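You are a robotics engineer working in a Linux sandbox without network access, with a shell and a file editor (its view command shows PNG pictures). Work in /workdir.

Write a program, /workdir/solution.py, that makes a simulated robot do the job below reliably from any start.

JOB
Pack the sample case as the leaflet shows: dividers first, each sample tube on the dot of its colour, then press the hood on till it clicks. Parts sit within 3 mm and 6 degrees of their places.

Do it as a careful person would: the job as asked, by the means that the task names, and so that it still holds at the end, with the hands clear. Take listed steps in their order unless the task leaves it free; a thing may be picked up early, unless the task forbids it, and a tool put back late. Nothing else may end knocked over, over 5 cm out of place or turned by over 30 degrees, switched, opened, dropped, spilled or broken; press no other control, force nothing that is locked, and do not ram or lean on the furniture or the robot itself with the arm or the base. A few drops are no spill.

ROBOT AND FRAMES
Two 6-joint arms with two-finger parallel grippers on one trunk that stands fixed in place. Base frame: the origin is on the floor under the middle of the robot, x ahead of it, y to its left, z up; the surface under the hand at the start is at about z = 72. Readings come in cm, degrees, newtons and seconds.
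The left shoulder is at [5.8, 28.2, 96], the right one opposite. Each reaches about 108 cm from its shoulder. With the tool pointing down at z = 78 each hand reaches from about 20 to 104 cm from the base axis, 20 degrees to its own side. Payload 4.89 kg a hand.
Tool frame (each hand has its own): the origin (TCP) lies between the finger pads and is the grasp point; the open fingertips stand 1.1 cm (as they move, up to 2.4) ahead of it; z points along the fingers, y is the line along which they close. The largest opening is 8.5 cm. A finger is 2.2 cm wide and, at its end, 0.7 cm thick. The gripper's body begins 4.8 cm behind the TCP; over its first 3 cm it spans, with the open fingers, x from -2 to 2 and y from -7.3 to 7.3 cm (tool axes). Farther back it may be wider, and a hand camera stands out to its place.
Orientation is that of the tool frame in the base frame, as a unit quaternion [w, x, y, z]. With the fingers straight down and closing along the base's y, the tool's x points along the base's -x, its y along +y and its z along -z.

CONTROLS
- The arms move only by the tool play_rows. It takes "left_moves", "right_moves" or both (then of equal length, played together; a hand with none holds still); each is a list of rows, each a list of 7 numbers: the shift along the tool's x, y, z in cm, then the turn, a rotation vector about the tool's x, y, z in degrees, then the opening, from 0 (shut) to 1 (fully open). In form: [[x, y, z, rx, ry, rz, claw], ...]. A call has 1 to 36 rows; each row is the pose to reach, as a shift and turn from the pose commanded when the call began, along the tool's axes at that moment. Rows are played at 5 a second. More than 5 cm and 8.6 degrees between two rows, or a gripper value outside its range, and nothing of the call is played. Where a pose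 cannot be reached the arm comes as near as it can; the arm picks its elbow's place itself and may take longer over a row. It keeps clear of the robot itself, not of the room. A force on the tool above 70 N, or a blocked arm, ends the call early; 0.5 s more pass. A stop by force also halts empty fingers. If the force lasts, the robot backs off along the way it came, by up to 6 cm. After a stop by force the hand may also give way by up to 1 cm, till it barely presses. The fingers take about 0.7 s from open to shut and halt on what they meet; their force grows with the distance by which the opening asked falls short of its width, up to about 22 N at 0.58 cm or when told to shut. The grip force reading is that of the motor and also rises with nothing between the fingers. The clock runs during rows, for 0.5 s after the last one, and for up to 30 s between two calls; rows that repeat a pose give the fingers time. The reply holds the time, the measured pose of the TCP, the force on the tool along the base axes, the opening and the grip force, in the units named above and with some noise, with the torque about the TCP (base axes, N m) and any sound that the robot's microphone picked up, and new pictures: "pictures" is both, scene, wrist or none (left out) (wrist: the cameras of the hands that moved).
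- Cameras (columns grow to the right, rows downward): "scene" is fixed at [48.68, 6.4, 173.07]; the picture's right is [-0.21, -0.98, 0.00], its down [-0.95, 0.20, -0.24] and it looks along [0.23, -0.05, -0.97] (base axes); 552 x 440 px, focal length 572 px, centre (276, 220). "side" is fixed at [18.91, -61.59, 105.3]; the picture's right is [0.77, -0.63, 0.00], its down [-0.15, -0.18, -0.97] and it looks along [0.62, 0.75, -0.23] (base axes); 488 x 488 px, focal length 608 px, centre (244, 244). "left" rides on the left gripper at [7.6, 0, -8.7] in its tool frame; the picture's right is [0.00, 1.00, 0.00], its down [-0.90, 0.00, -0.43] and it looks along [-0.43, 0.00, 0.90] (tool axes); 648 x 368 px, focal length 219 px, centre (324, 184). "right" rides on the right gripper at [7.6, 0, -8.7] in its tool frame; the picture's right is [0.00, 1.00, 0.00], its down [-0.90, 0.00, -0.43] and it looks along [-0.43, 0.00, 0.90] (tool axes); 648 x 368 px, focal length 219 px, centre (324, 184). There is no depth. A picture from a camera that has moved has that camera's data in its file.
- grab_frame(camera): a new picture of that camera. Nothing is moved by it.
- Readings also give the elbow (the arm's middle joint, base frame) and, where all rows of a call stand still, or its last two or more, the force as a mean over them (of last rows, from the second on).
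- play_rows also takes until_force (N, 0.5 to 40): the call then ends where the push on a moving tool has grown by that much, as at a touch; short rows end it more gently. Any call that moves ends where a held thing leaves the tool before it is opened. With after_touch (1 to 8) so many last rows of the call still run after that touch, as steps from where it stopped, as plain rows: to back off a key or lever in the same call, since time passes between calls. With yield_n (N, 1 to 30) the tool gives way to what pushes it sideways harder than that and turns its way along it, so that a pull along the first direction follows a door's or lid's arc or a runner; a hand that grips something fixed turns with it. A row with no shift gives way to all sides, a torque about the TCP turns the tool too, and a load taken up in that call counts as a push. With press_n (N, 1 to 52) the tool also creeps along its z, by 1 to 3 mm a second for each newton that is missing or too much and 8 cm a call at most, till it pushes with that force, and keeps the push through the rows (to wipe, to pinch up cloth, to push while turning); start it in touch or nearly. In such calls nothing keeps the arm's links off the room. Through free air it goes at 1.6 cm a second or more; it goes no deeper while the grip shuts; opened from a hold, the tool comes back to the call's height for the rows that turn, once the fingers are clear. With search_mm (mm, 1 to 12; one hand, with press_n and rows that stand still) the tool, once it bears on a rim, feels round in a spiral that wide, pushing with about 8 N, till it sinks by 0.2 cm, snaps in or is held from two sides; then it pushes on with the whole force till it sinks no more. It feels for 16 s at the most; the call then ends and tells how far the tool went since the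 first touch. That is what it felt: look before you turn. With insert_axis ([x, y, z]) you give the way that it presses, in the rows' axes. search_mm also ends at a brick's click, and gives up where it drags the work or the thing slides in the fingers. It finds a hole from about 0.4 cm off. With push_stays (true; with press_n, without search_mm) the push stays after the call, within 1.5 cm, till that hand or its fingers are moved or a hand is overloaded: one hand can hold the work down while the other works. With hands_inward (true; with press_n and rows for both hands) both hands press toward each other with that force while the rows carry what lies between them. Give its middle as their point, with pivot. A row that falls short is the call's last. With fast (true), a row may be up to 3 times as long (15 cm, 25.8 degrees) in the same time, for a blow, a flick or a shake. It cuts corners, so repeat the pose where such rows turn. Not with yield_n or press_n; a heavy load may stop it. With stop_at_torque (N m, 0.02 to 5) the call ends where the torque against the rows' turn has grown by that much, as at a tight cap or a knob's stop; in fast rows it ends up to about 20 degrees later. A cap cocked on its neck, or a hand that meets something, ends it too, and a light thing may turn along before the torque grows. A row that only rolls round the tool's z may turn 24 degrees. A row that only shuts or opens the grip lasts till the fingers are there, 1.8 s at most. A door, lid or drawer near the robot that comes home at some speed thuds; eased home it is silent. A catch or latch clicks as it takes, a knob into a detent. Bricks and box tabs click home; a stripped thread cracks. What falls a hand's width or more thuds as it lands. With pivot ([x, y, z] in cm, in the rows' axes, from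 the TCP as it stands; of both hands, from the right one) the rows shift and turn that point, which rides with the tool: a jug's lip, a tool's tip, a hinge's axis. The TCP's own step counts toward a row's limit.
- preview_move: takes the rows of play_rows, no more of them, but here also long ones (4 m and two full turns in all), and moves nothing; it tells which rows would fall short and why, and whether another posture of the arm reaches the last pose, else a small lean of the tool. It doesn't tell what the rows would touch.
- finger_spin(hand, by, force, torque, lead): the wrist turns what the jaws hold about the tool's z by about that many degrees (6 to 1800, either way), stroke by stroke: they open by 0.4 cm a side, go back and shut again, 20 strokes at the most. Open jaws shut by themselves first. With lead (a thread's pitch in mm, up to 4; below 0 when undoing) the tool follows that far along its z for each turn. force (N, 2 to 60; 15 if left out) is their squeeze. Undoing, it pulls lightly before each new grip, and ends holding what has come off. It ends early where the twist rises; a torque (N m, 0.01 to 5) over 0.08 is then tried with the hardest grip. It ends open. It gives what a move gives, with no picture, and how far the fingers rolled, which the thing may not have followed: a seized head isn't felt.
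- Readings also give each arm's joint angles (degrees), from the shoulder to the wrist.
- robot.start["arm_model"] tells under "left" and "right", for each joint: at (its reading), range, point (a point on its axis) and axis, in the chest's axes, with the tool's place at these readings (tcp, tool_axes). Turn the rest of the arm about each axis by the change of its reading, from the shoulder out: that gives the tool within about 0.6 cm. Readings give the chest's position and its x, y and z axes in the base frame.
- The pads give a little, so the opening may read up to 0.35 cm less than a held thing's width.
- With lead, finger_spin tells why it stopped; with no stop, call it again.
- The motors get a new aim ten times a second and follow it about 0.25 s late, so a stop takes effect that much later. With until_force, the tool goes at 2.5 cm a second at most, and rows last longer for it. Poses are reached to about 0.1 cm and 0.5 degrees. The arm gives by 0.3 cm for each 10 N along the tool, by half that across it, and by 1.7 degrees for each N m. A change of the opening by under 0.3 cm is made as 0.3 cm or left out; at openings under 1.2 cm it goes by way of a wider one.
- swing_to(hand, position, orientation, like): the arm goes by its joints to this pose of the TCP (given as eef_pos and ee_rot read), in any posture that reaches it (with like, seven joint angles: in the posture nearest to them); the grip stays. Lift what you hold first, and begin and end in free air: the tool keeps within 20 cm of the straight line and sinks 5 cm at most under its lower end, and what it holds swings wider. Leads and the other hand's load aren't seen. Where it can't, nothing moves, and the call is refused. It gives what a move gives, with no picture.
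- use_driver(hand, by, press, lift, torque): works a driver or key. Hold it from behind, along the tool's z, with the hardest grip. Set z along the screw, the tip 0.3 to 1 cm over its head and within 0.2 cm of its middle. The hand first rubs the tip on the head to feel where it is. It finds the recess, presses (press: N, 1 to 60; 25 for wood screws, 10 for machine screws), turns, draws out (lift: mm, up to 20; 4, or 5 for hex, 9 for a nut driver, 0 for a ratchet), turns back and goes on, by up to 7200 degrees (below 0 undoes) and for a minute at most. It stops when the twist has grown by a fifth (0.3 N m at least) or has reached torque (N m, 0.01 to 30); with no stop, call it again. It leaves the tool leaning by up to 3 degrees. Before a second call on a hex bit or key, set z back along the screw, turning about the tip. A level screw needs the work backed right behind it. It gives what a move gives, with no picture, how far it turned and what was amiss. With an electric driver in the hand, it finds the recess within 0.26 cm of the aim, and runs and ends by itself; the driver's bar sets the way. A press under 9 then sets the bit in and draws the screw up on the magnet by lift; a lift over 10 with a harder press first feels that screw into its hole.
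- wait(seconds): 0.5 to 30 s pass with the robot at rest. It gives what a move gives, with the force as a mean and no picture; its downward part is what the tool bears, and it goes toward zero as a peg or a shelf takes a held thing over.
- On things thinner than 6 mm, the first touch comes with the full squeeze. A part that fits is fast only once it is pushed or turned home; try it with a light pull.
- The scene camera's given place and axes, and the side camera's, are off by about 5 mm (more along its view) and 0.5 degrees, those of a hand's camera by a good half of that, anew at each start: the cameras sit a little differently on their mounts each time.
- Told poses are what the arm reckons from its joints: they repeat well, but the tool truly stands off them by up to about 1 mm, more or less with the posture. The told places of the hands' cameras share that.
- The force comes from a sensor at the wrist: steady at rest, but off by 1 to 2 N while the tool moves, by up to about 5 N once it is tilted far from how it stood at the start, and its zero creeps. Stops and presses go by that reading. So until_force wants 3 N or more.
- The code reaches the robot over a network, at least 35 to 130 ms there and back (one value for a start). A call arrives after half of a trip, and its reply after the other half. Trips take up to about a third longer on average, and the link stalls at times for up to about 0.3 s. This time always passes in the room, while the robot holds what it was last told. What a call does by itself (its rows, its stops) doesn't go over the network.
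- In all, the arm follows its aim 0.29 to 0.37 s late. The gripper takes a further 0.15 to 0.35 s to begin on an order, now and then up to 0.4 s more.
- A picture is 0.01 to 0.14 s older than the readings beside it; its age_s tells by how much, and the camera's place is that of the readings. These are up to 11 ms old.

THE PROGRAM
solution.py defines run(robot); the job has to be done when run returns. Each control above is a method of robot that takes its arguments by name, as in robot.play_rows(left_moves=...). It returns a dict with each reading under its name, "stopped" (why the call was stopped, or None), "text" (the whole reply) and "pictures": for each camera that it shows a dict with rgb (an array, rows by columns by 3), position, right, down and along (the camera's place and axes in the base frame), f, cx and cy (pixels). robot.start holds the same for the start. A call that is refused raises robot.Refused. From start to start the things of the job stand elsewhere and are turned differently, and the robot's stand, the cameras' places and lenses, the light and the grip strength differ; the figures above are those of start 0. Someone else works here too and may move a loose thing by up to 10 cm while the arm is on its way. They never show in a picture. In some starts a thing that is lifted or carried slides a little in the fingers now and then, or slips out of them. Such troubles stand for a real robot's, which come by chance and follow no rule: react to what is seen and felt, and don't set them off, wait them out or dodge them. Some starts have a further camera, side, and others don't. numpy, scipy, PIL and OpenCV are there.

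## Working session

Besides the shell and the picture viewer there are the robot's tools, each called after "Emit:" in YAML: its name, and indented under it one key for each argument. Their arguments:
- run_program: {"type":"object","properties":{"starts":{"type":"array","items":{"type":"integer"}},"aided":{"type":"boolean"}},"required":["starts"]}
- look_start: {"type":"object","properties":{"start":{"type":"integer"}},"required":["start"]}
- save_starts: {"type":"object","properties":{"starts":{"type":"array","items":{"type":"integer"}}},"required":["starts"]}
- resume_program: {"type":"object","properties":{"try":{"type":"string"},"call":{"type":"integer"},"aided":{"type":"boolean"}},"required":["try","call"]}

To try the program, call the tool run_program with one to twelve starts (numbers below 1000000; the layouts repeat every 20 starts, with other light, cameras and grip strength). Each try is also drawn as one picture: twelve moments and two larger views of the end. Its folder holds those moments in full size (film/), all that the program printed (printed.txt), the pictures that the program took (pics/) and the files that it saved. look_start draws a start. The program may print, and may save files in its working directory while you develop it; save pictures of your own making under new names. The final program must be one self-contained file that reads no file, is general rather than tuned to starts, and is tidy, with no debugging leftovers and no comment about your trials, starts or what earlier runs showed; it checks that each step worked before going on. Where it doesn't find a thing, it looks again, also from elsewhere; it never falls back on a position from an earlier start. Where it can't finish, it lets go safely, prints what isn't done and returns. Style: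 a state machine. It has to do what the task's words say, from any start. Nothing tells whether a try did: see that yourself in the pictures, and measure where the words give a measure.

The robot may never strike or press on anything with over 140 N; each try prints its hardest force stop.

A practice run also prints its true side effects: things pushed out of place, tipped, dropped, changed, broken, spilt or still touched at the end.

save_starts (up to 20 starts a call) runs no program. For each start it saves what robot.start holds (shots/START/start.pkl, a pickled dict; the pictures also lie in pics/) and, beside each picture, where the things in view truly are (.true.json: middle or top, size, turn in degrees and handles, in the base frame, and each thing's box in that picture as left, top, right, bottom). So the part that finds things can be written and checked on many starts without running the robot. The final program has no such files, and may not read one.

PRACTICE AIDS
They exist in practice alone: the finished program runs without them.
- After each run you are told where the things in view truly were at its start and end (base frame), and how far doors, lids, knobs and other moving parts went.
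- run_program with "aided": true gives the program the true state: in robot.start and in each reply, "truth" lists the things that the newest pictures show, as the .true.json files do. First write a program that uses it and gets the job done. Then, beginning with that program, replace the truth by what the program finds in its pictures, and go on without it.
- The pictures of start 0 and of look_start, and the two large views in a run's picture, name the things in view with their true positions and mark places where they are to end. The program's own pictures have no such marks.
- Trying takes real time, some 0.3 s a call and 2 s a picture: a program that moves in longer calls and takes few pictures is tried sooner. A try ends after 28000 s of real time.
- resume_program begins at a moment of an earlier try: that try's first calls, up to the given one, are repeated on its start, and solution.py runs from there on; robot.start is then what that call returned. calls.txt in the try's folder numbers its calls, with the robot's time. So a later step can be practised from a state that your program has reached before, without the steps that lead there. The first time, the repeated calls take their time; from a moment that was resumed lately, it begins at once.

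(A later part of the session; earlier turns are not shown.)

```bash
cd /workdir && cat src/p4_parts.py src/p5_world.py
```

```text
# ---------------------------------------------------------------- parts

LEVEL = np.array([0.5, 0.5, 0, 0, 0, 4.0])
UNCALIBRATED = np.array([0.5, 0.5, 0.6, 0.7, 0.7, 4.0])


class Grip(NamedTuple):
    """A way to hold a part, in the part's frame."""
    pose: np.ndarray      # of the tool
    away: np.ndarray      # the direction that the hand comes from
    width: float          # between the pads
    opening: float        # to come with
    cost: float
    final: bool           # whether the part can go into the case like this

    @classmethod
    def at(cls, spot, lean, width, opening, cost=0.0, final=True):
        """Down the spot's z with the fingertips at its origin, closing along its y and leaning about that line."""
        slope = np.sin(np.radians(lean))
        tips = spot @ move(-1.2 * slope, 0, 1.1 * abs(slope)) @ DOWN @ turn('y', lean)
        pose = tips @ move(z=-fingertip(width))
        return cls(pose, spot[:3, 2] if abs(lean) < 40 else -pose[:3, 2], width, opening, cost, final)

    def tool(self, pose, distance=0.0):
        """The tool's pose for a part at a pose, while it is still some way off."""
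        return pose @ move(*distance * self.away) @ self.pose

    def slide(self):
        """How freely the part can shift and turn between the pads, in its own axes."""
        closing = abs(self.pose[:3, 1]) > 0.7
        return np.r_[np.where(closing, 0.06, 0.25), np.where(closing, 2.5, 0.7)]


class Part:
    """A thing to pack. `seat` is its place in the case's frame, `pose` where it was last seen.

    It has one shape for when it stands as it should, and one for when it is held or has fallen.
    """

    def __init__(self, name, seat, standing, loose):
        self.name, self.seat = name, seat
        self.shape, self.standing, self.loose = standing, standing, loose
        self.pose = None
        self.packed = self.inspected = False
        self.misses = []     # where it seemed to be, but wasn't at a closer look
        self.fumbles = []    # the tool's poses at which it could not be taken

    def seats(self, case):
        """The poses in which the part is rightly in the case."""
        return [case @ self.seat @ turn('z', yaw) for yaw in self.twins]

    def sits_in(self, case):
        error = between(nearest(self.seats(case), self.pose), self.pose)
        return norm(error[:3]) < 0.35 and norm(error[3:] * (1, 1, self.play[5] > 0)) < 5

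    def middle(self, pose=None):
        return apply(self.pose if pose is None else pose, self.height / 2 * UP)

    def convinces(self, sighting, doubt=0.0):
        return sighting.edges > self.least[0] * (1 - doubt / 3) and sighting.paint > self.least[1] * (1 - doubt)

    def blocks(self):
        return [] if self.pose is None else [block.at(self.pose) for block in self.shape.blocks]

    def lookalikes(self, pose):
        """The poses that are easily taken for this one."""
        return [pose]


class Divider(Part):
    height, twins = HIGH, (0, 180)
    entry = hover = RIM - FLOOR
    slack, least = 0.25, (0.67, 0.2)
    play = np.array([0.3, 0.15, 0.25, 3, 3, 2])
    tumble = np.array([0.5, 0.4, 0.4, 12, 5, 5])
    paint, heart, stray = 'white', (0, 0, HIGH / 2), 13
    rests = [np.eye(4), move(z=HIGH) @ turn('x', 180), move(0, HIGH / 2, THICK) @ turn('x', 90)]

    def __init__(self, name, half, seat):
        super().__init__(name, seat, divider_shape(half), plate_shape(half))
        self.half = half

    def attitudes(self):
        return [turn('xyz', angles) for angles in grid(range(-60, 91, 30), range(-24, 25, 12), range(0, 180, 9))]

    def lookalikes(self, pose):
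        return [pose, pose @ move(z=HIGH) @ turn('x', 180)]

    def grips(self):
        """By its faces, beside where another one will cross it. One that lies flat, by its edges or its ends."""
        offset, aside = (0.0, (4.6, 6.8)) if self.half == LONG else (2.05, (1.4, 2.9))
        grips = [Grip.at(move(offset, 0, 1.0), lean, 2 * THICK, 1.8) for lean in (0, -12, 12, -24, 24)]
        face = move(0, -THICK, HIGH / 2) @ turn('x', -90)
        for yaw in (0, 180):
            grips += [Grip.at(move(s * x) @ face @ turn('z', yaw), 0, HIGH, opening, cost, False)
                      for x in aside for s in (-1, 1) for opening, cost in ((3.4, 20), (3.0, 21.5))]
            grips += [Grip.at(move(x, 0, 1.5) @ turn('y', 180) @ turn('z', yaw), lean, 2 * THICK, 1.8, 20, False)
                      for x in aside for lean in (-35, 35)]
            if self.half == SHORT:
                grips += [Grip.at(face @ turn('z', yaw + 90), 0, 2 * SHORT, FULL_OPENING, 24, False)]
        return grips


class Tube(Part):
    height, twins = KNOB_TOP, range(0, 360, 15)
    entry, hover = RIM - FLOOR, KNOB_TOP
    slack, least = 0.4, (0.6, 0.3)
    play = np.array([0.4, 0.4, 0.2, 1.5, 1.5, 0])
    tumble = np.array([0.5, 0.5, 0.4, 7, 7, 0])
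    heart, stray = (0, 0, 5.3), 24
    rests = [move(-KNOB_TOP / 2, 0, TUBE_RADIUS) @ turn('y', 90)]

    def __init__(self, colour):
        super().__init__(f'{colour} tube', move(*DOTS[colour], FLOOR), tube_shape(colour, True), tube_shape(colour, False))
        self.paint = colour

    def attitudes(self):
        return [turn('yz', (slope, yaw)) for slope in range(0, 181, 15)
                for yaw in np.linspace(0, 360, 1 + int(24 * np.sin(np.radians(slope))), endpoint=False)]

    def lookalikes(self, pose):
        return [pose @ move(z=shift) for shift in (0, -0.6, 0.6)]

    def grips(self):
        """By its knob, slantwise if it lies; by its body where the knob can't be got at."""
        knob, body = move(z=CAP_TOP + 0.2), move(-0.7, 0, 2.3) @ turn('y', 90)
        grips = [Grip.at(knob, lean, 2 * KNOB_RADIUS, 3.4, (lean / 30) ** 2)
                 for lean in (0, -8, -16, -24, -32, -45, -55, -65)]
        return grips + [Grip.at(body @ turn('z', yaw), lean, 2 * TUBE_RADIUS, 5.0, 20, False)
                        for yaw in (0, 180) for lean in (-35, 0, 35)]


class Hood(Part):
    height, twins = HANDLE_TOP, (0, 180)
    entry, hover = RIM - LEDGE, FLOOR + KNOB_TOP - LEDGE
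    slack, least = 0.55, (0.58, -9)
    play = np.array([0.5, 0.5, 0.1, 0.3, 0.3, 3])
    tumble = np.array([0.6, 0.6, 0.6, 6, 5, 5])
    paint, heart, stray = 'grey', (0, 0, 7.4), 20
    rests = []

    def __init__(self):
        super().__init__('hood', move(z=LEDGE), hood_shape(), hood_shape())

    def attitudes(self):
        return [turn('xyz', angles) for angles in grid(range(-36, 37, 12), range(-20, 21, 10), range(0, 180, 10))]

    def grips(self):
        """The handle is taken by its sides; by its ends only where the arm must lean that way to reach it."""
        spot = move(z=HOOD_TOP + 0.2)
        return ([Grip.at(spot, lean, 2 * HANDLE_HALF[1], 4.0) for lean in range(-30, 31, 10)]
                + [Grip.at(spot @ turn('z', 90), lean, 2 * HANDLE_HALF[0], 8.4, 5.0) for lean in range(-32, 1, 8)])


def packing_list():
    """The parts in the leaflet's order."""
    parts = [Divider('long divider', LONG, move(z=FLOOR))]
    parts += [Divider(f'{name} short divider', SHORT, flat(x, 0, 90, FLOOR))
              for name, x in zip(('first', 'second', 'third'), CROSSINGS)]
    parts += [Tube(colour) for colour in ('black', 'red', 'yellow', 'blue', 'purple', 'orange', 'green', 'white')]
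    return parts + [Hood()]


# ---------------------------------------------------------------- the table as last seen

class World:
    """Where the case, the rack and the parts are, kept up to date from pictures."""

    def __init__(self):
        self.parts = packing_list()
        self.hood = self.parts[-1]
        self.case = self.rack = None
        self.rack_shape = rack_shape()

    def case_shape(self):
        packed = [part for part in self.parts[:-1] if part.packed]
        shape = case_shape([part.paint for part in packed if isinstance(part, Tube)])
        for part in packed:
            shape.include(part.shape, part.seat, 1.0 if isinstance(part, Tube) else 0.01)
        return shape

    def blocks(self, without=None, case=True, rack=True, glass=True):
        """The bulk of all that is known on the table."""
        blocks = []
        if case and self.case is not None:
            blocks += [block.at(self.case) for block in case_shape().blocks]
        if rack and self.rack is not None:
            blocks += [block.at(self.rack) for block in self.rack_shape.blocks]
        for part in self.parts:
            if part is not without and (case or not part.packed) and (glass or part is not self.hood):
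                blocks += part.blocks()
        return blocks

    def clearance(self, tool, opening, part):
        """How much room a hand has from the table and from all on it but the part."""
        blocks = hand_blocks(tool, opening)
        return min(room(blocks, self.blocks(part)), lowest(blocks) - TABLE)

    def find_case(self, views, radius=14):
        """Update the case's pose; gives how far it has moved, or None if it isn't seen."""
        shape, others = self.case_shape(), self.blocks(case=False, glass=False)
        found = []
        if self.case is not None:
            same = Sighting(shape, self.case, views, 0.4 * LEVEL, others)
            veiled = self.hood.pose is not None and self.in_case(self.hood.middle(), 3)
            if same.edges > 0.7 and same.paint > 0.45 or veiled and same.edges > 0.42:
                return self.set_case(same.pose)
            found.append(same)
        centre = place(views[0].camera() if self.case is None else self.case)
        found += search(shape, seeds_around(centre, radius, 0.9, range(0, 360, 9)), views, LEVEL, others)
        best = max(found, key=lambda sighting: sighting.score, default=None)
        return self.set_case(best.pose) if best and best.edges > 0.5 and best.score > 0.85 else None

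    def set_case(self, pose):
        moved = np.inf if self.case is None else norm(between(self.case, pose) * (1, 1, 1, 0, 0, 0.15))
        self.case = pose
        for part in self.parts:
            if part.packed:
                part.pose = pose @ part.seat
        return moved

    def align(self, views):
        """Take out what error is left in the cameras' places, so that all pictures agree on the case."""
        shape, others = self.case_shape(), self.blocks(case=False, glass=False)
        for view in views:
            seen = fit(shape, self.case, [view], np.array([0.1, 0.1, 0.05, 0.1, 0.1, 0.1]), others)
            view.told = self.case @ inv(seen) @ view.told

    def in_case(self, points, margin=0.0):
        return (abs(apply(inv(self.case), points)[..., :2]) < np.add((9.05, 4.85), margin)).all(-1)

    def in_rack(self, points):
        return self.rack is not None and (abs(apply(inv(self.rack), points)) < (8.8, 5.5, 3)).all(-1)

    def find_rack(self, views, centre, radius):
        """Update the rack's pose, and that of the dividers in it; tells whether it was seen."""
        shape, others = self.rack_shape, self.blocks(rack=False, glass=False)
        found = [] if self.rack is None else [Sighting(shape, self.rack, views, 0.5 * LEVEL, others)]
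        if not found or found[0].edges < 0.7 or found[0].paint < 0.3:
            found += search(shape, seeds_around(centre, radius, 0.9, range(0, 180, 9)), views, LEVEL, count=5)
        best = max(found, key=lambda sighting: sighting.score, default=None)
        if best is None or best.edges < 0.45 or best.paint < 0.2:
            return False
        if self.rack is not None:
            best.pose = nearest([best.pose, best.pose @ turn('z', 180)], self.rack)
            for part in self.parts:
                if isinstance(part, Divider) and part.pose is not None and self.in_rack(part.middle()):
                    part.pose = best.pose @ inv(self.rack) @ part.pose
        self.rack = best.pose
        return True

    def find(self, part, views, centre, radius, fallen=True, doubt=0.0):
        """Look for a part around a point, standing and, if need be, fallen; tells whether it was seen.

        Some doubt is allowed where a closer look will follow.
        """
        best, most = None, -np.inf
        finders = [(self.standing, 0.1, 1.5), (self.lying, 0.12, 1.9), (self.fallen, 0.0, 0.0)]
        for finder, bonus, enough in finders if fallen else finders[:1]:
            for sighting in finder(part, views, centre, radius):
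                misses = sum(norm(part.middle(sighting.pose) - miss) < 2 for miss in part.misses)
                merit = sighting.score + 0.6 * (sighting.edges - 0.8) + bonus - 0.25 * misses
                if merit > most and part.convinces(sighting, doubt):
                    best, most = sighting, merit
            if most > enough:
                break
        if best:
            part.shape, part.pose = best.shape, best.pose
        return bool(best)

    def standing(self, part, views, centre, radius):
        if isinstance(part, Divider):
            return self.racked(part, views, centre, radius)
        others = self.blocks(part, glass=False)
        if isinstance(part, Tube):
            return search(part.standing, seeds_around(centre, radius, 0.6, [0]), views, part.play, others, count=4)
        seeds = seeds_around(centre, radius, 0.8, range(0, 180, 9))
        found = search(part.standing, seeds[~self.in_case(seeds[:, :3, 3], 4)], views, part.play, others, count=6)
        return found + [Sighting(part.standing, self.case @ part.seat, views, part.play)]

    def racked(self, part, views, centre, radius):
        """The sightings of a divider in the rack's slots: outer ones first, as they are easier to get at."""
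        if not self.find_rack(views, centre, radius + 5):
            return []
        taken = [other.middle() for other in self.parts
                 if isinstance(other, Divider) and other is not part and other.pose is not None]
        slots = [self.rack @ move(0, y, FLOOR) for y in sorted(RACK_SLOTS, key=abs, reverse=True)]
        slots = [slot for slot in slots if all(norm(part.middle(slot) - middle) > 1.5 for middle in taken)]
        shape, spread = part.standing, part.play * (1, 1, 0.3, 0.3, 0.3, 0.5)
        found = [Sighting(shape, climb(shape, slot, views, spread), views, part.play) for slot in slots]
        found = [sighting for sighting in found if part.convinces(sighting)]
        return [sighting for sighting in found if sighting.edges > max(other.edges for other in found) - 0.15][:1]

    def lying(self, part, views, centre, radius):
        """The sightings of a part in the ways in which it can lie on the bare table."""
        found = []
        spots = seeds_around(centre, radius, 0.6, range(0, 360, 10))
        spots = spots[~(self.in_case(spots[:, :3, 3]) | self.in_rack(spots[:, :3, 3]))]
        for rest in part.rests:
            upward = abs(rest[2, :3]) > 0.7
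            spread = np.r_[np.where(upward, 0.08, 0.5), np.where(upward, 6, 0.5)]
            found += self.polish(part, spots @ rest.astype(np.float32), views, spread)
        return found

    def fallen(self, part, views, centre, radius):
        """The sightings of a part in any attitude, around the points that have its paint."""
        points = painted_points(part.paint, views, centre, radius)
        attitudes = (np.array(part.attitudes()) @ move(*-np.array(part.heart))).astype(np.float32)
        corners = np.vstack([block.corners() for block in part.loose.blocks])
        depths = (attitudes[:, 2, :3] @ corners.T).min(1) + attitudes[:, 2, 3]
        i, j = np.nonzero(points[:, 2:] + depths > TABLE - 0.6)
        seeds = attitudes[j]
        seeds[:, :3, 3] += points[i]
        return self.polish(part, seeds, views, part.tumble) if len(seeds) else []

    def polish(self, part, seeds, views, spread):
        """Search for a fallen part, then try again from the best finds and from the poses that look like them."""
        others = self.blocks(part, glass=False)
        found = list(filter(self.has_room, search(part.loose, seeds, views, spread, others, count=12)))[:3]
        starts = [pose for sighting in found for pose in part.lookalikes(sighting.pose)]
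        starts += [climb(part.loose, sighting.pose, views, spread, others) for sighting in found]
        return found + list(filter(self.has_room, (Sighting(part.loose, pose, views, spread, others) for pose in starts)))

    def has_room(self, sighting):
        """Whether a thing can be where it seems to be: above the table, and not inside the case's walls or load."""
        blocks = [block.at(sighting.pose) for block in sighting.shape.blocks]
        solid = [block.at(self.case) for block in self.case_shape().blocks]
        return lowest(blocks) > TABLE - 0.7 and (not sighting.shape.opaque or room(blocks, solid) > -0.5)

    def refine(self, part, views):
        """Fit a part where it was last seen; tells whether it is still there."""
        sighting = Sighting(part.shape, part.pose, views, part.play, self.blocks(part, glass=False))
        there = part.convinces(sighting, 0.3)
        if there:
            part.pose = sighting.pose
        return there

    def confirm(self, part, views):
        """Tells whether the pictures show a part in its seat."""
        part.shape, part.pose = part.standing, self.case @ part.seat
        return self.refine(part, views) and part.sits_in(self.case)


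# ---------------------------------------------------------------- planning

class Plan(NamedTuple):
    cost: float
    hand: Hand = None
    grip: Grip = None
    pose: np.ndarray = None    # of the part


NO_PLAN = Plan(np.inf)


def cheapest(plans, *extras):
    """The best of some plans, with further costs that are worked out only where they can matter."""
    best = NO_PLAN
    for plan in sorted(plans, key=lambda plan: plan.cost):
        cost = plan.cost
        for extra in extras:
            if cost < best.cost:
                cost += extra(plan)
        if cost < best.cost:
            best = plan._replace(cost=cost)
    return best


def crowding(spare):
    return 10 * max(0.3 - spare, 0) + 40 * max(-spare, 0) if spare > -0.25 else np.inf


def plan_seat(world, part, hand, grip):
    """Which way round the part best goes into the case."""
    plans = [Plan(max(hand.effort(raised(seat @ grip.pose, height)) for height in (0, 9)), hand, grip, seat)
             for seat in part.seats(world.case)]
    return cheapest(plans, lambda plan: crowding(world.clearance(plan.pose @ grip.pose, grip.width + 1.2, part)))


def plan_hand_over(world, part, giver, held):
    """Where one hand should offer the part, and how the other then takes it."""
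    taker, plans = giver.other, []
    giving = hand_blocks(held.pose, held.opening)
    for yaw, grip in itertools.product(part.twins, part.grips()[:5]):
        grip = grip._replace(pose=turn('z', yaw) @ grip.pose)
        ways = np.array([-held.pose[:3, 2], -grip.pose[:3, 2]])
        if not -0.6 < ways[0] @ ways[1] < 0.6 or grip.pose[:3, 0] @ ways[0] > 0.3:
            continue
        up, across = unit(ways.sum(0)), unit(ways[0] - ways[1]) * giver.side
        upright = np.eye(4)
        upright[:3, :3] = np.cross(across, up), across, up
        for lean in (-20, 0, 20):
            pose = move(60, 0, TABLE + 20) @ turn('y', lean) @ upright
            plans.append(Plan(giver.effort(pose @ held.pose) + taker.effort(grip.tool(pose, 5)) + grip.cost, taker, grip, pose))
    return cheapest(plans, lambda plan: crowding(room(hand_blocks(plan.grip.pose, plan.grip.opening), giving) - 0.4),
                    lambda plan: plan_seat(world, part, taker, plan.grip).cost)


def plan_grasp(world, part, hands):
    """The hand, the grip and the way round that are easiest at both ends and clear of other things."""
    plans, onward = [], {}
    for hand, yaw, grip in itertools.product(hands, part.twins, part.grips()):
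        pose = part.pose @ turn('z', yaw)
        tool = pose @ grip.pose
        if 180 - tilt(tool) < 48:
            cost = max(hand.effort(tool), hand.effort(raised(tool, 9))) + ((180 - tilt(tool)) / 14) ** 2 + grip.cost
            cost += 6 * sum(norm(between(tool, fumble) * (1, 1, 1, 0.15, 0.15, 0.15)) < 1 for fumble in part.fumbles)
            plans.append(Plan(cost + 0.2 * (hand is not hands[0]), hand, grip, pose))

    def next_step(plan):
        key = plan.hand, plan.grip.pose.tobytes()
        if key not in onward:
            onward[key] = (plan_seat if plan.grip.final else plan_hand_over)(world, part, plan.hand, plan.grip).cost
        return onward[key]

    return cheapest(plans, lambda plan: crowding(world.clearance(plan.pose @ plan.grip.pose, plan.grip.opening, part)), next_step)
```

```bash
cd /workdir && cat src/p6_job.py
```

```text
# ---------------------------------------------------------------- the job

PATIENCE = 10                                  # setbacks with one part, before it is given up
BOTH_SIDES = ((-8, 16), (-8, -16))             # pitch and roll of the hand for each picture
ALL_ROUND = ((-4, 25), (-24, 0), (-4, -25))


class State(Enum):
    CALIBRATE = auto()
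    SURVEY = auto()
    CHOOSE = auto()
    LOCATE = auto()
    SEEK = auto()
    PICK = auto()
    HAND_OVER = auto()
    CARRY = auto()
    INSERT = auto()
    CHECK = auto()
    INSPECT = auto()
    PRESS = auto()
    RECOVER = auto()
    GIVE_UP = auto()
    FINISH = auto()
    STOPPED = auto()


class Job:
    """The state machine. Each state is the method of its name, which returns the next state."""

    def __init__(self, robot):
        self.rig, self.world = Rig(robot), World()
        self.uncalibrated = list(self.rig.hands)
        self.part = None                 # the part in work
        self.hand = self.rig.hands[1]    # the hand that works on it
        self.grip = None                 # how the hand holds it; None while it doesn't
        self.origin = None               # the tool's pose where it was picked up
        self.setbacks = 0                # since the last part went in

    def run(self):
        state = State.CALIBRATE
        while state is not State.STOPPED:
            try:
                state = getattr(self, state.name.lower())()
            except Trouble as trouble:
                print(f'{state.name.lower()} {self.part.name if self.part else "camera"}: {trouble}')
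                self.setbacks += 1
                last_steps = {State.GIVE_UP: State.FINISH, State.FINISH: State.STOPPED}
                state = last_steps.get(state, State.RECOVER if self.setbacks < PATIENCE else State.GIVE_UP)

    # -- looking round

    def overview(self, hand):
        """Pictures of the table from high up, on this hand's side; from other places after each setback."""
        hand.take_turn()
        y = 6 + hand.side * (16, 26, 8)[self.setbacks % 3]
        return [hand.look(flat(x, y, 0, TABLE + (29, 24)[self.setbacks % 2]) @ DOWN @ turn('y', -lean), FULL_OPENING)
                for x, lean in ((56, 0), (78, 10))]

    def panorama(self):
        """Pictures of the whole table, and the middle of what they show."""
        views = [view for hand in self.rig.hands[::-1] for view in self.overview(hand)]
        self.world.find_case(views, 40)
        return views, np.mean([place(view.camera()) for view in views], axis=0) + (12, 0, 0)

    def look_round(self, hand, point, distance, yaw, slants):
        """Pictures of a point from several sides."""
        hand.take_turn()
        return [hand.look(hand.viewpoint(point, distance, yaw, *slant), FULL_OPENING) for slant in slants]

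    def calibrate(self):
        """Learn where a hand's camera truly sits, from pictures of the case."""
        hand, world = self.uncalibrated[0], self.world
        hand.mount[:] = 0
        shape = world.case_shape()

        def seeming_pose(views, centre, radius):
            found = search(shape, seeds_around(centre, radius, 0.9, range(0, 360, 9)), views, UNCALIBRATED)
            if not found or found[0].edges < 0.55 or found[0].paint < 0.35:
                raise Trouble('the case is not in sight')
            return found[0].pose

        pose = seeming_pose(self.overview(hand), place(hand.pose) - (8, 0, 0), 42)
        poses, views = [], []
        for stand in ((32, 0, 0, 0), (21, -75, 0, 0), (22, -30, 0, 28), (22, 0, -25, 0), (22, 30, 0, -28), (21, 75, 0, 0)):
            views.append(hand.look(hand.viewpoint(place(pose), *stand)))
            pose = seeming_pose(views[-1:], place(pose), 13)
            poses.append(pose)
        pose, share = calibrate(shape, poses, views)
        if share < 0.6:
            raise Trouble('the pictures of the case disagree')
        world.set_case(pose)
        self.uncalibrated.pop(0)
        return State.CALIBRATE if self.uncalibrated else State.SURVEY

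    def survey(self):
        """Note where everything is."""
        views, centre = self.panorama()
        for part in self.world.parts:
            self.world.find(part, views, centre, 48, fallen=False, doubt=0.4)
        self.setbacks = 0
        return State.CHOOSE

    def choose(self):
        """Go on to the next part; the dividers, and then the tubes, are first looked over together."""
        parts = self.world.parts
        self.part = next((part for part in parts if not part.packed), None)
        if self.part is None:
            return State.FINISH
        if any(part.packed and not part.inspected and type(part) is not type(self.part) for part in parts):
            return State.INSPECT
        return State.SEEK if self.part.pose is None else State.LOCATE

    def seek(self):
        """Look for a lost part: with each hand around where it was last seen, then all over the table."""
        part, world = self.part, self.world
        spot = None if part.pose is None else np.r_[part.middle()[:2], TABLE + 2]
        part.pose = None
        if spot is not None and len(part.misses) % 3 < 2:
            for hand in sorted(self.rig.hands, key=lambda hand: norm(hand.base - spot)):
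                if hand.side * spot[1] > -15:
                    views = self.look_round(hand, spot, 28, 0, ALL_ROUND)
                    world.find_case(views)
                    if world.find(part, views, spot, part.stray, doubt=0.15):
                        return State.LOCATE
        if not world.find(part, *self.panorama(), 48, doubt=0.4):
            raise Trouble('it is nowhere in sight')
        return State.LOCATE

    # -- taking a part

    def locate(self):
        """Look at the part from close by, till it is seen where the hand expects it."""
        part, world = self.part, self.world
        for _ in range(3):
            plan = plan_grasp(world, part, (self.hand, self.hand.other))
            expected = part.middle()
            hand = self.hand = plan.hand or min(self.rig.hands, key=lambda hand: norm(hand.base - expected))
            yaw = -hand.posture(plan.pose @ plan.grip.pose)[1] if plan.hand else 0
            views = self.look_round(hand, expected, 21, yaw, ALL_ROUND if part.shape is part.loose else BOTH_SIDES)
            if not world.find(part, views, expected, 13):
                part.misses.append(expected)
                raise Trouble('it is not where it was')
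            if norm(part.middle() - expected) < 3:
                break
        if part.sits_in(world.case) and (part is not world.hood or self.rig.clicked):
            part.inspected = True
            return self.done()
        return State.PICK

    def pick(self):
        part, world = self.part, self.world
        _, hand, grip, pose = plan_grasp(world, part, (self.hand, self.hand.other))
        if hand is None:
            part.misses.append(part.middle())
            raise Trouble('no hand can get at it')
        self.hand, part.pose = hand, pose
        hand.take_turn()
        ready = grip.tool(part.pose, 3)
        hand.travel(raised(ready, max(CLEAR_HEIGHT - lowest(hand_blocks(ready, grip.opening)), 0)), grip.opening)
        if hand.feel(ready, hold=2, pictures='wrist'):
            raise Trouble('something is in the way')
        if not world.refine(part, [hand.view(self.rig.reply['pictures'][hand.name])]):
            raise Trouble('it is no longer there')
        part.fumbles.append(grip.tool(part.pose))
        self.take(hand, grip)
        self.origin = hand.pose
        part.misses, part.fumbles = [], []
        return State.CARRY if grip.final else State.HAND_OVER

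    def take(self, hand, grip):
        """Close a hand on the part. One that lies flat is pinched with the fingertips down on what it lies on."""
        part = self.part
        pinch = isinstance(part, Divider) and grip.width > 1
        hand.go(grip.tool(part.pose, 2.6))
        hand.feel(grip.tool(part.pose, -0.35 if pinch else 0), pace=0.3 if pinch else 0.5)
        if norm(place(hand.pose) - place(grip.tool(part.pose))) > 0.5:
            raise Trouble('the fingers met something')
        if pinch:
            hand.go(hand.aim @ move(z=fingertip(grip.opening) - fingertip(grip.width)))
        hand.grip(0)
        if not hand.holds(grip.width):
            hand.grip(grip.opening)
            raise Trouble('the fingers missed it')
        self.hand, self.grip = hand, grip
        part.shape = part.loose
        self.check_hold()

    def check_hold(self):
        self.part.pose = self.hand.pose @ inv(self.grip.pose)
        if not self.hand.holds(self.grip.width):
            raise Trouble('it is not in the fingers')

    def lift(self):
        self.hand.other.park()
        self.hand.rise([block.at(inv(self.grip.pose)) for block in self.part.shape.blocks], pace=1.5)
        self.check_hold()

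    def see_hold(self, views):
        """See how the part truly sits in the fingers; tells whether that could be made out."""
        part, spread = self.part, self.grip.slide()
        others = self.world.blocks(part, glass=False)
        starts = [part.pose, climb(part.shape, part.pose, views, spread, others)]
        best = max((Sighting(part.shape, start, views, spread, others) for start in starts),
                   key=lambda sighting: sighting.edges)
        if best.edges > 0.4:
            part.pose, self.grip = best.pose, self.grip._replace(pose=inv(best.pose) @ self.hand.pose)
        return best.edges > 0.4

    def hand_over(self):
        """Pass a fallen part to the other hand, which takes it the way it has to go in."""
        part, giver = self.part, self.hand
        self.lift()
        _, taker, grip, pose = plan_hand_over(self.world, part, giver, self.grip)
        if taker is None:
            raise Trouble('the other hand can not take it over')
        giver.go(placed(giver.aim, (*place(giver.aim)[:2], pose[2, 3])), pace=3)
        giver.travel(pose @ self.grip.pose, pace=3)
        for distance in (12, 4):
            views = [taker.look(grip.tool(part.pose if distance < 12 else pose, distance), grip.opening), giver.look()]
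            self.check_hold()
            if not self.see_hold(views):
                raise Trouble('it can not be made out in the fingers')
        held = self.grip
        self.take(taker, grip)
        giver.grip(held.opening)
        giver.go(giver.aim @ move(z=-8), pace=2)
        return State.CARRY

    # -- putting it in

    def above_seat(self, height):
        """The tool's pose that holds the part so high over its seat, the same way round as it is now."""
        return raised(nearest(self.part.seats(self.world.case), self.part.pose) @ self.grip.pose, height)

    def height(self):
        """How high the held part is over its seat."""
        return self.hand.pose[2, 3] - self.above_seat(0)[2, 3]

    def carry(self):
        """Bring the part over its seat, following the case if that has been moved."""
        part, hand, world = self.part, self.hand, self.world
        for _ in range(3):
            self.lift()
            seat = plan_seat(world, part, hand, self.grip).pose
            if seat is None:
                raise Trouble('its seat is out of reach')
            view = hand.look(raised(seat @ self.grip.pose, CLEAR_HEIGHT - seat[2, 3]), pace=3)
            self.check_hold()
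            moved = world.find_case([view])
            if moved is None:
                raise Trouble('the case is not in sight')
            if moved < 1:
                return State.INSERT
        raise Trouble('the case does not stay in one place')

    def side_view(self, point):
        """A pose for the free hand from which it sees a point slantwise, along the line on which the fingers close."""
        hand, other = self.hand, self.hand.other
        busy = hand_blocks(hand.pose, hand.gap) + self.part.blocks()
        options = []
        for azimuth, distance in itertools.product(range(40, 149, 12), (27, 30, 34, 40)):
            lens = (flat(*point[:2], other.side * (azimuth - 90), point[2]) @ turn('x', -53 * other.side)
                    @ move(z=distance))
            tool = lens @ turn('x', 33 * other.side) @ DOWN @ turn('y', 10) @ move(*-np.array(LENS))
            askew = 1 - abs(unit(place(lens)[:2] - point[:2]) @ hand.pose[:2, 1])
            options.append((other.effort(tool) + 6 * askew + distance / 6 + RANDOM.uniform(0, self.setbacks), tool))
        for cost, tool in sorted(options, key=lambda option: option[0]):
            blocks = hand_blocks(tool, 0)
            if np.isfinite(cost) and lowest(blocks) > CLEAR_HEIGHT and room(blocks, busy) > 2.9:
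                return tool
        raise Trouble('the free hand finds no place to look from')

    def both_views(self):
        """What the two hands see of the case, which has to be where it was."""
        views = [self.hand.look(self.hand.aim), self.hand.other.look()]
        moved = self.world.find_case(views)
        if moved is None or moved > 1:
            raise Trouble('the case is not where it was')
        self.world.align(views)
        return views

    def aim_from(self, height):
        """Stop a little over a height, see how the part hangs there, and set it right."""
        if self.hand.feel(self.above_seat(height + 0.7), hold=1):
            raise Trouble('something is in the way')
        self.check_hold()
        self.see_hold(self.both_views())
        self.hand.go(self.above_seat(height + 0.5), hold=1)

    def lower(self):
        """Let the part down by feel; tells whether it came to rest in its seat.

        Where it catches on an edge it is jiggled, or eased up and set down a little aside.
        """
        part, hand = self.part, self.hand
        axes = part.pose[:3, :2].T
        for jiggle, aside in ((0, 0), (0.18, 0), (0, (1, 1)), (0, (-1, -1)), (0, (1, -1)), (0, (-1, 1)), (0.3, 0)):
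            shift = move(*0.11 * np.multiply(aside, (1, 1)) @ axes)
            if jiggle:
                hand.jiggle(axes, jiggle)
            if aside:
                hand.follow([raised(hand.aim, 0.3)] + 2 * [shift @ self.above_seat(self.height() + 0.3)])
            touched = any(hand.feel(shift @ self.above_seat(height), pace=pace)
                          for height, pace in ((part.entry - 0.5, 0.15), (-0.4, 0.3)) if height < self.height() - 0.1)
            self.check_hold()
            if self.height() < part.slack:
                return touched
        return False

    def insert(self):
        part, hand = self.part, self.hand
        hand.other.travel(self.side_view(apply(self.world.case @ part.seat, 5 * UP)), 0)
        if part.hover > part.entry:
            self.aim_from(part.hover)
        for _ in range(3):
            self.aim_from(part.entry)
            if self.lower():
                return State.PRESS if part is self.world.hood else State.CHECK
            hand.go(self.above_seat(part.entry + 1), pace=1)
        raise Trouble('it does not go in')

    def let_go(self):
        self.hand.grip(min(self.grip.width + 1.2, FULL_OPENING))
        self.grip = None
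        self.hand.rise()

    def check(self):
        """Let go, and look whether the part sits in its place."""
        self.let_go()
        if not self.world.confirm(self.part, self.both_views()):
            raise Trouble('it does not sit right')
        return self.done()

    def done(self):
        print(f'packed the {self.part.name}')
        self.part.packed, self.part.shape = True, self.part.standing
        self.setbacks = 0
        return State.CHOOSE

    def inspect(self):
        """Look over the packed parts before the next kind goes in; one that is amiss is taken up again."""
        world = self.world
        views = self.look_round(self.hand, apply(world.case, 3 * UP), 22, 0, ((-8, 12), (-8, -12)))
        if world.find_case(views) is None:
            raise Trouble('the case is not in sight')
        for part in world.parts:
            if part.packed and not part.inspected:
                part.packed = part.inspected = world.confirm(part, views)
        return State.CHOOSE

    def press(self):
        """Press the hood down, harder by steps, till it clicks."""
        for force in (8, 14, 20, 27, 34, 42, 50):
            if not self.rig.clicked:
                self.hand.push(force)
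        self.hand.push(2)
        if not self.rig.clicked or self.height() > 0.4:
            raise Trouble('it does not click')
        self.let_go()
        return self.done()

    # -- when something has gone wrong

    def recover(self):
        """Get clear. With the part still held, find the case again; without it, find the part."""
        hand = self.hand
        if self.grip and not hand.holds(self.grip.width):
            self.part.pose, self.grip = hand.pose @ inv(self.grip.pose), None
        if not self.grip:
            for each in (hand, hand.other):
                each.rise()
            if self.uncalibrated:
                return State.CALIBRATE
            return State.SEEK if self.part else State.SURVEY
        if not self.grip.final:
            hand.other.go(hand.other.aim @ move(z=-6), pace=2)
            return State.HAND_OVER
        self.lift()
        views = [hand.look(placed(hand.aim, (*place(self.origin)[:2], hand.aim[2, 3])), pace=3)]
        self.check_hold()
        views.append(hand.other.look(self.side_view(apply(self.world.case, 5 * UP)), 0))
        self.world.find_case(views, 20)
        return State.CARRY

    def give_up(self):
        """Set down what is held where it was picked up."""
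        hand = self.hand
        if self.grip:
            self.lift()
            hand.travel(placed(hand.aim, (*place(self.origin)[:2], hand.aim[2, 3])), pace=3)
            hand.feel(raised(hand.aim, TABLE - 0.3 - lowest(self.part.blocks())))
            self.let_go()
        return State.FINISH

    def finish(self):
        missing = [part.name for part in self.world.parts if not part.packed]
        print('Not done: ' + ', '.join(missing) if missing else 'The case is packed and shut.')
        for hand in self.rig.hands:
            hand.park()
        return State.STOPPED


def run(robot):
    Job(robot).run()
```

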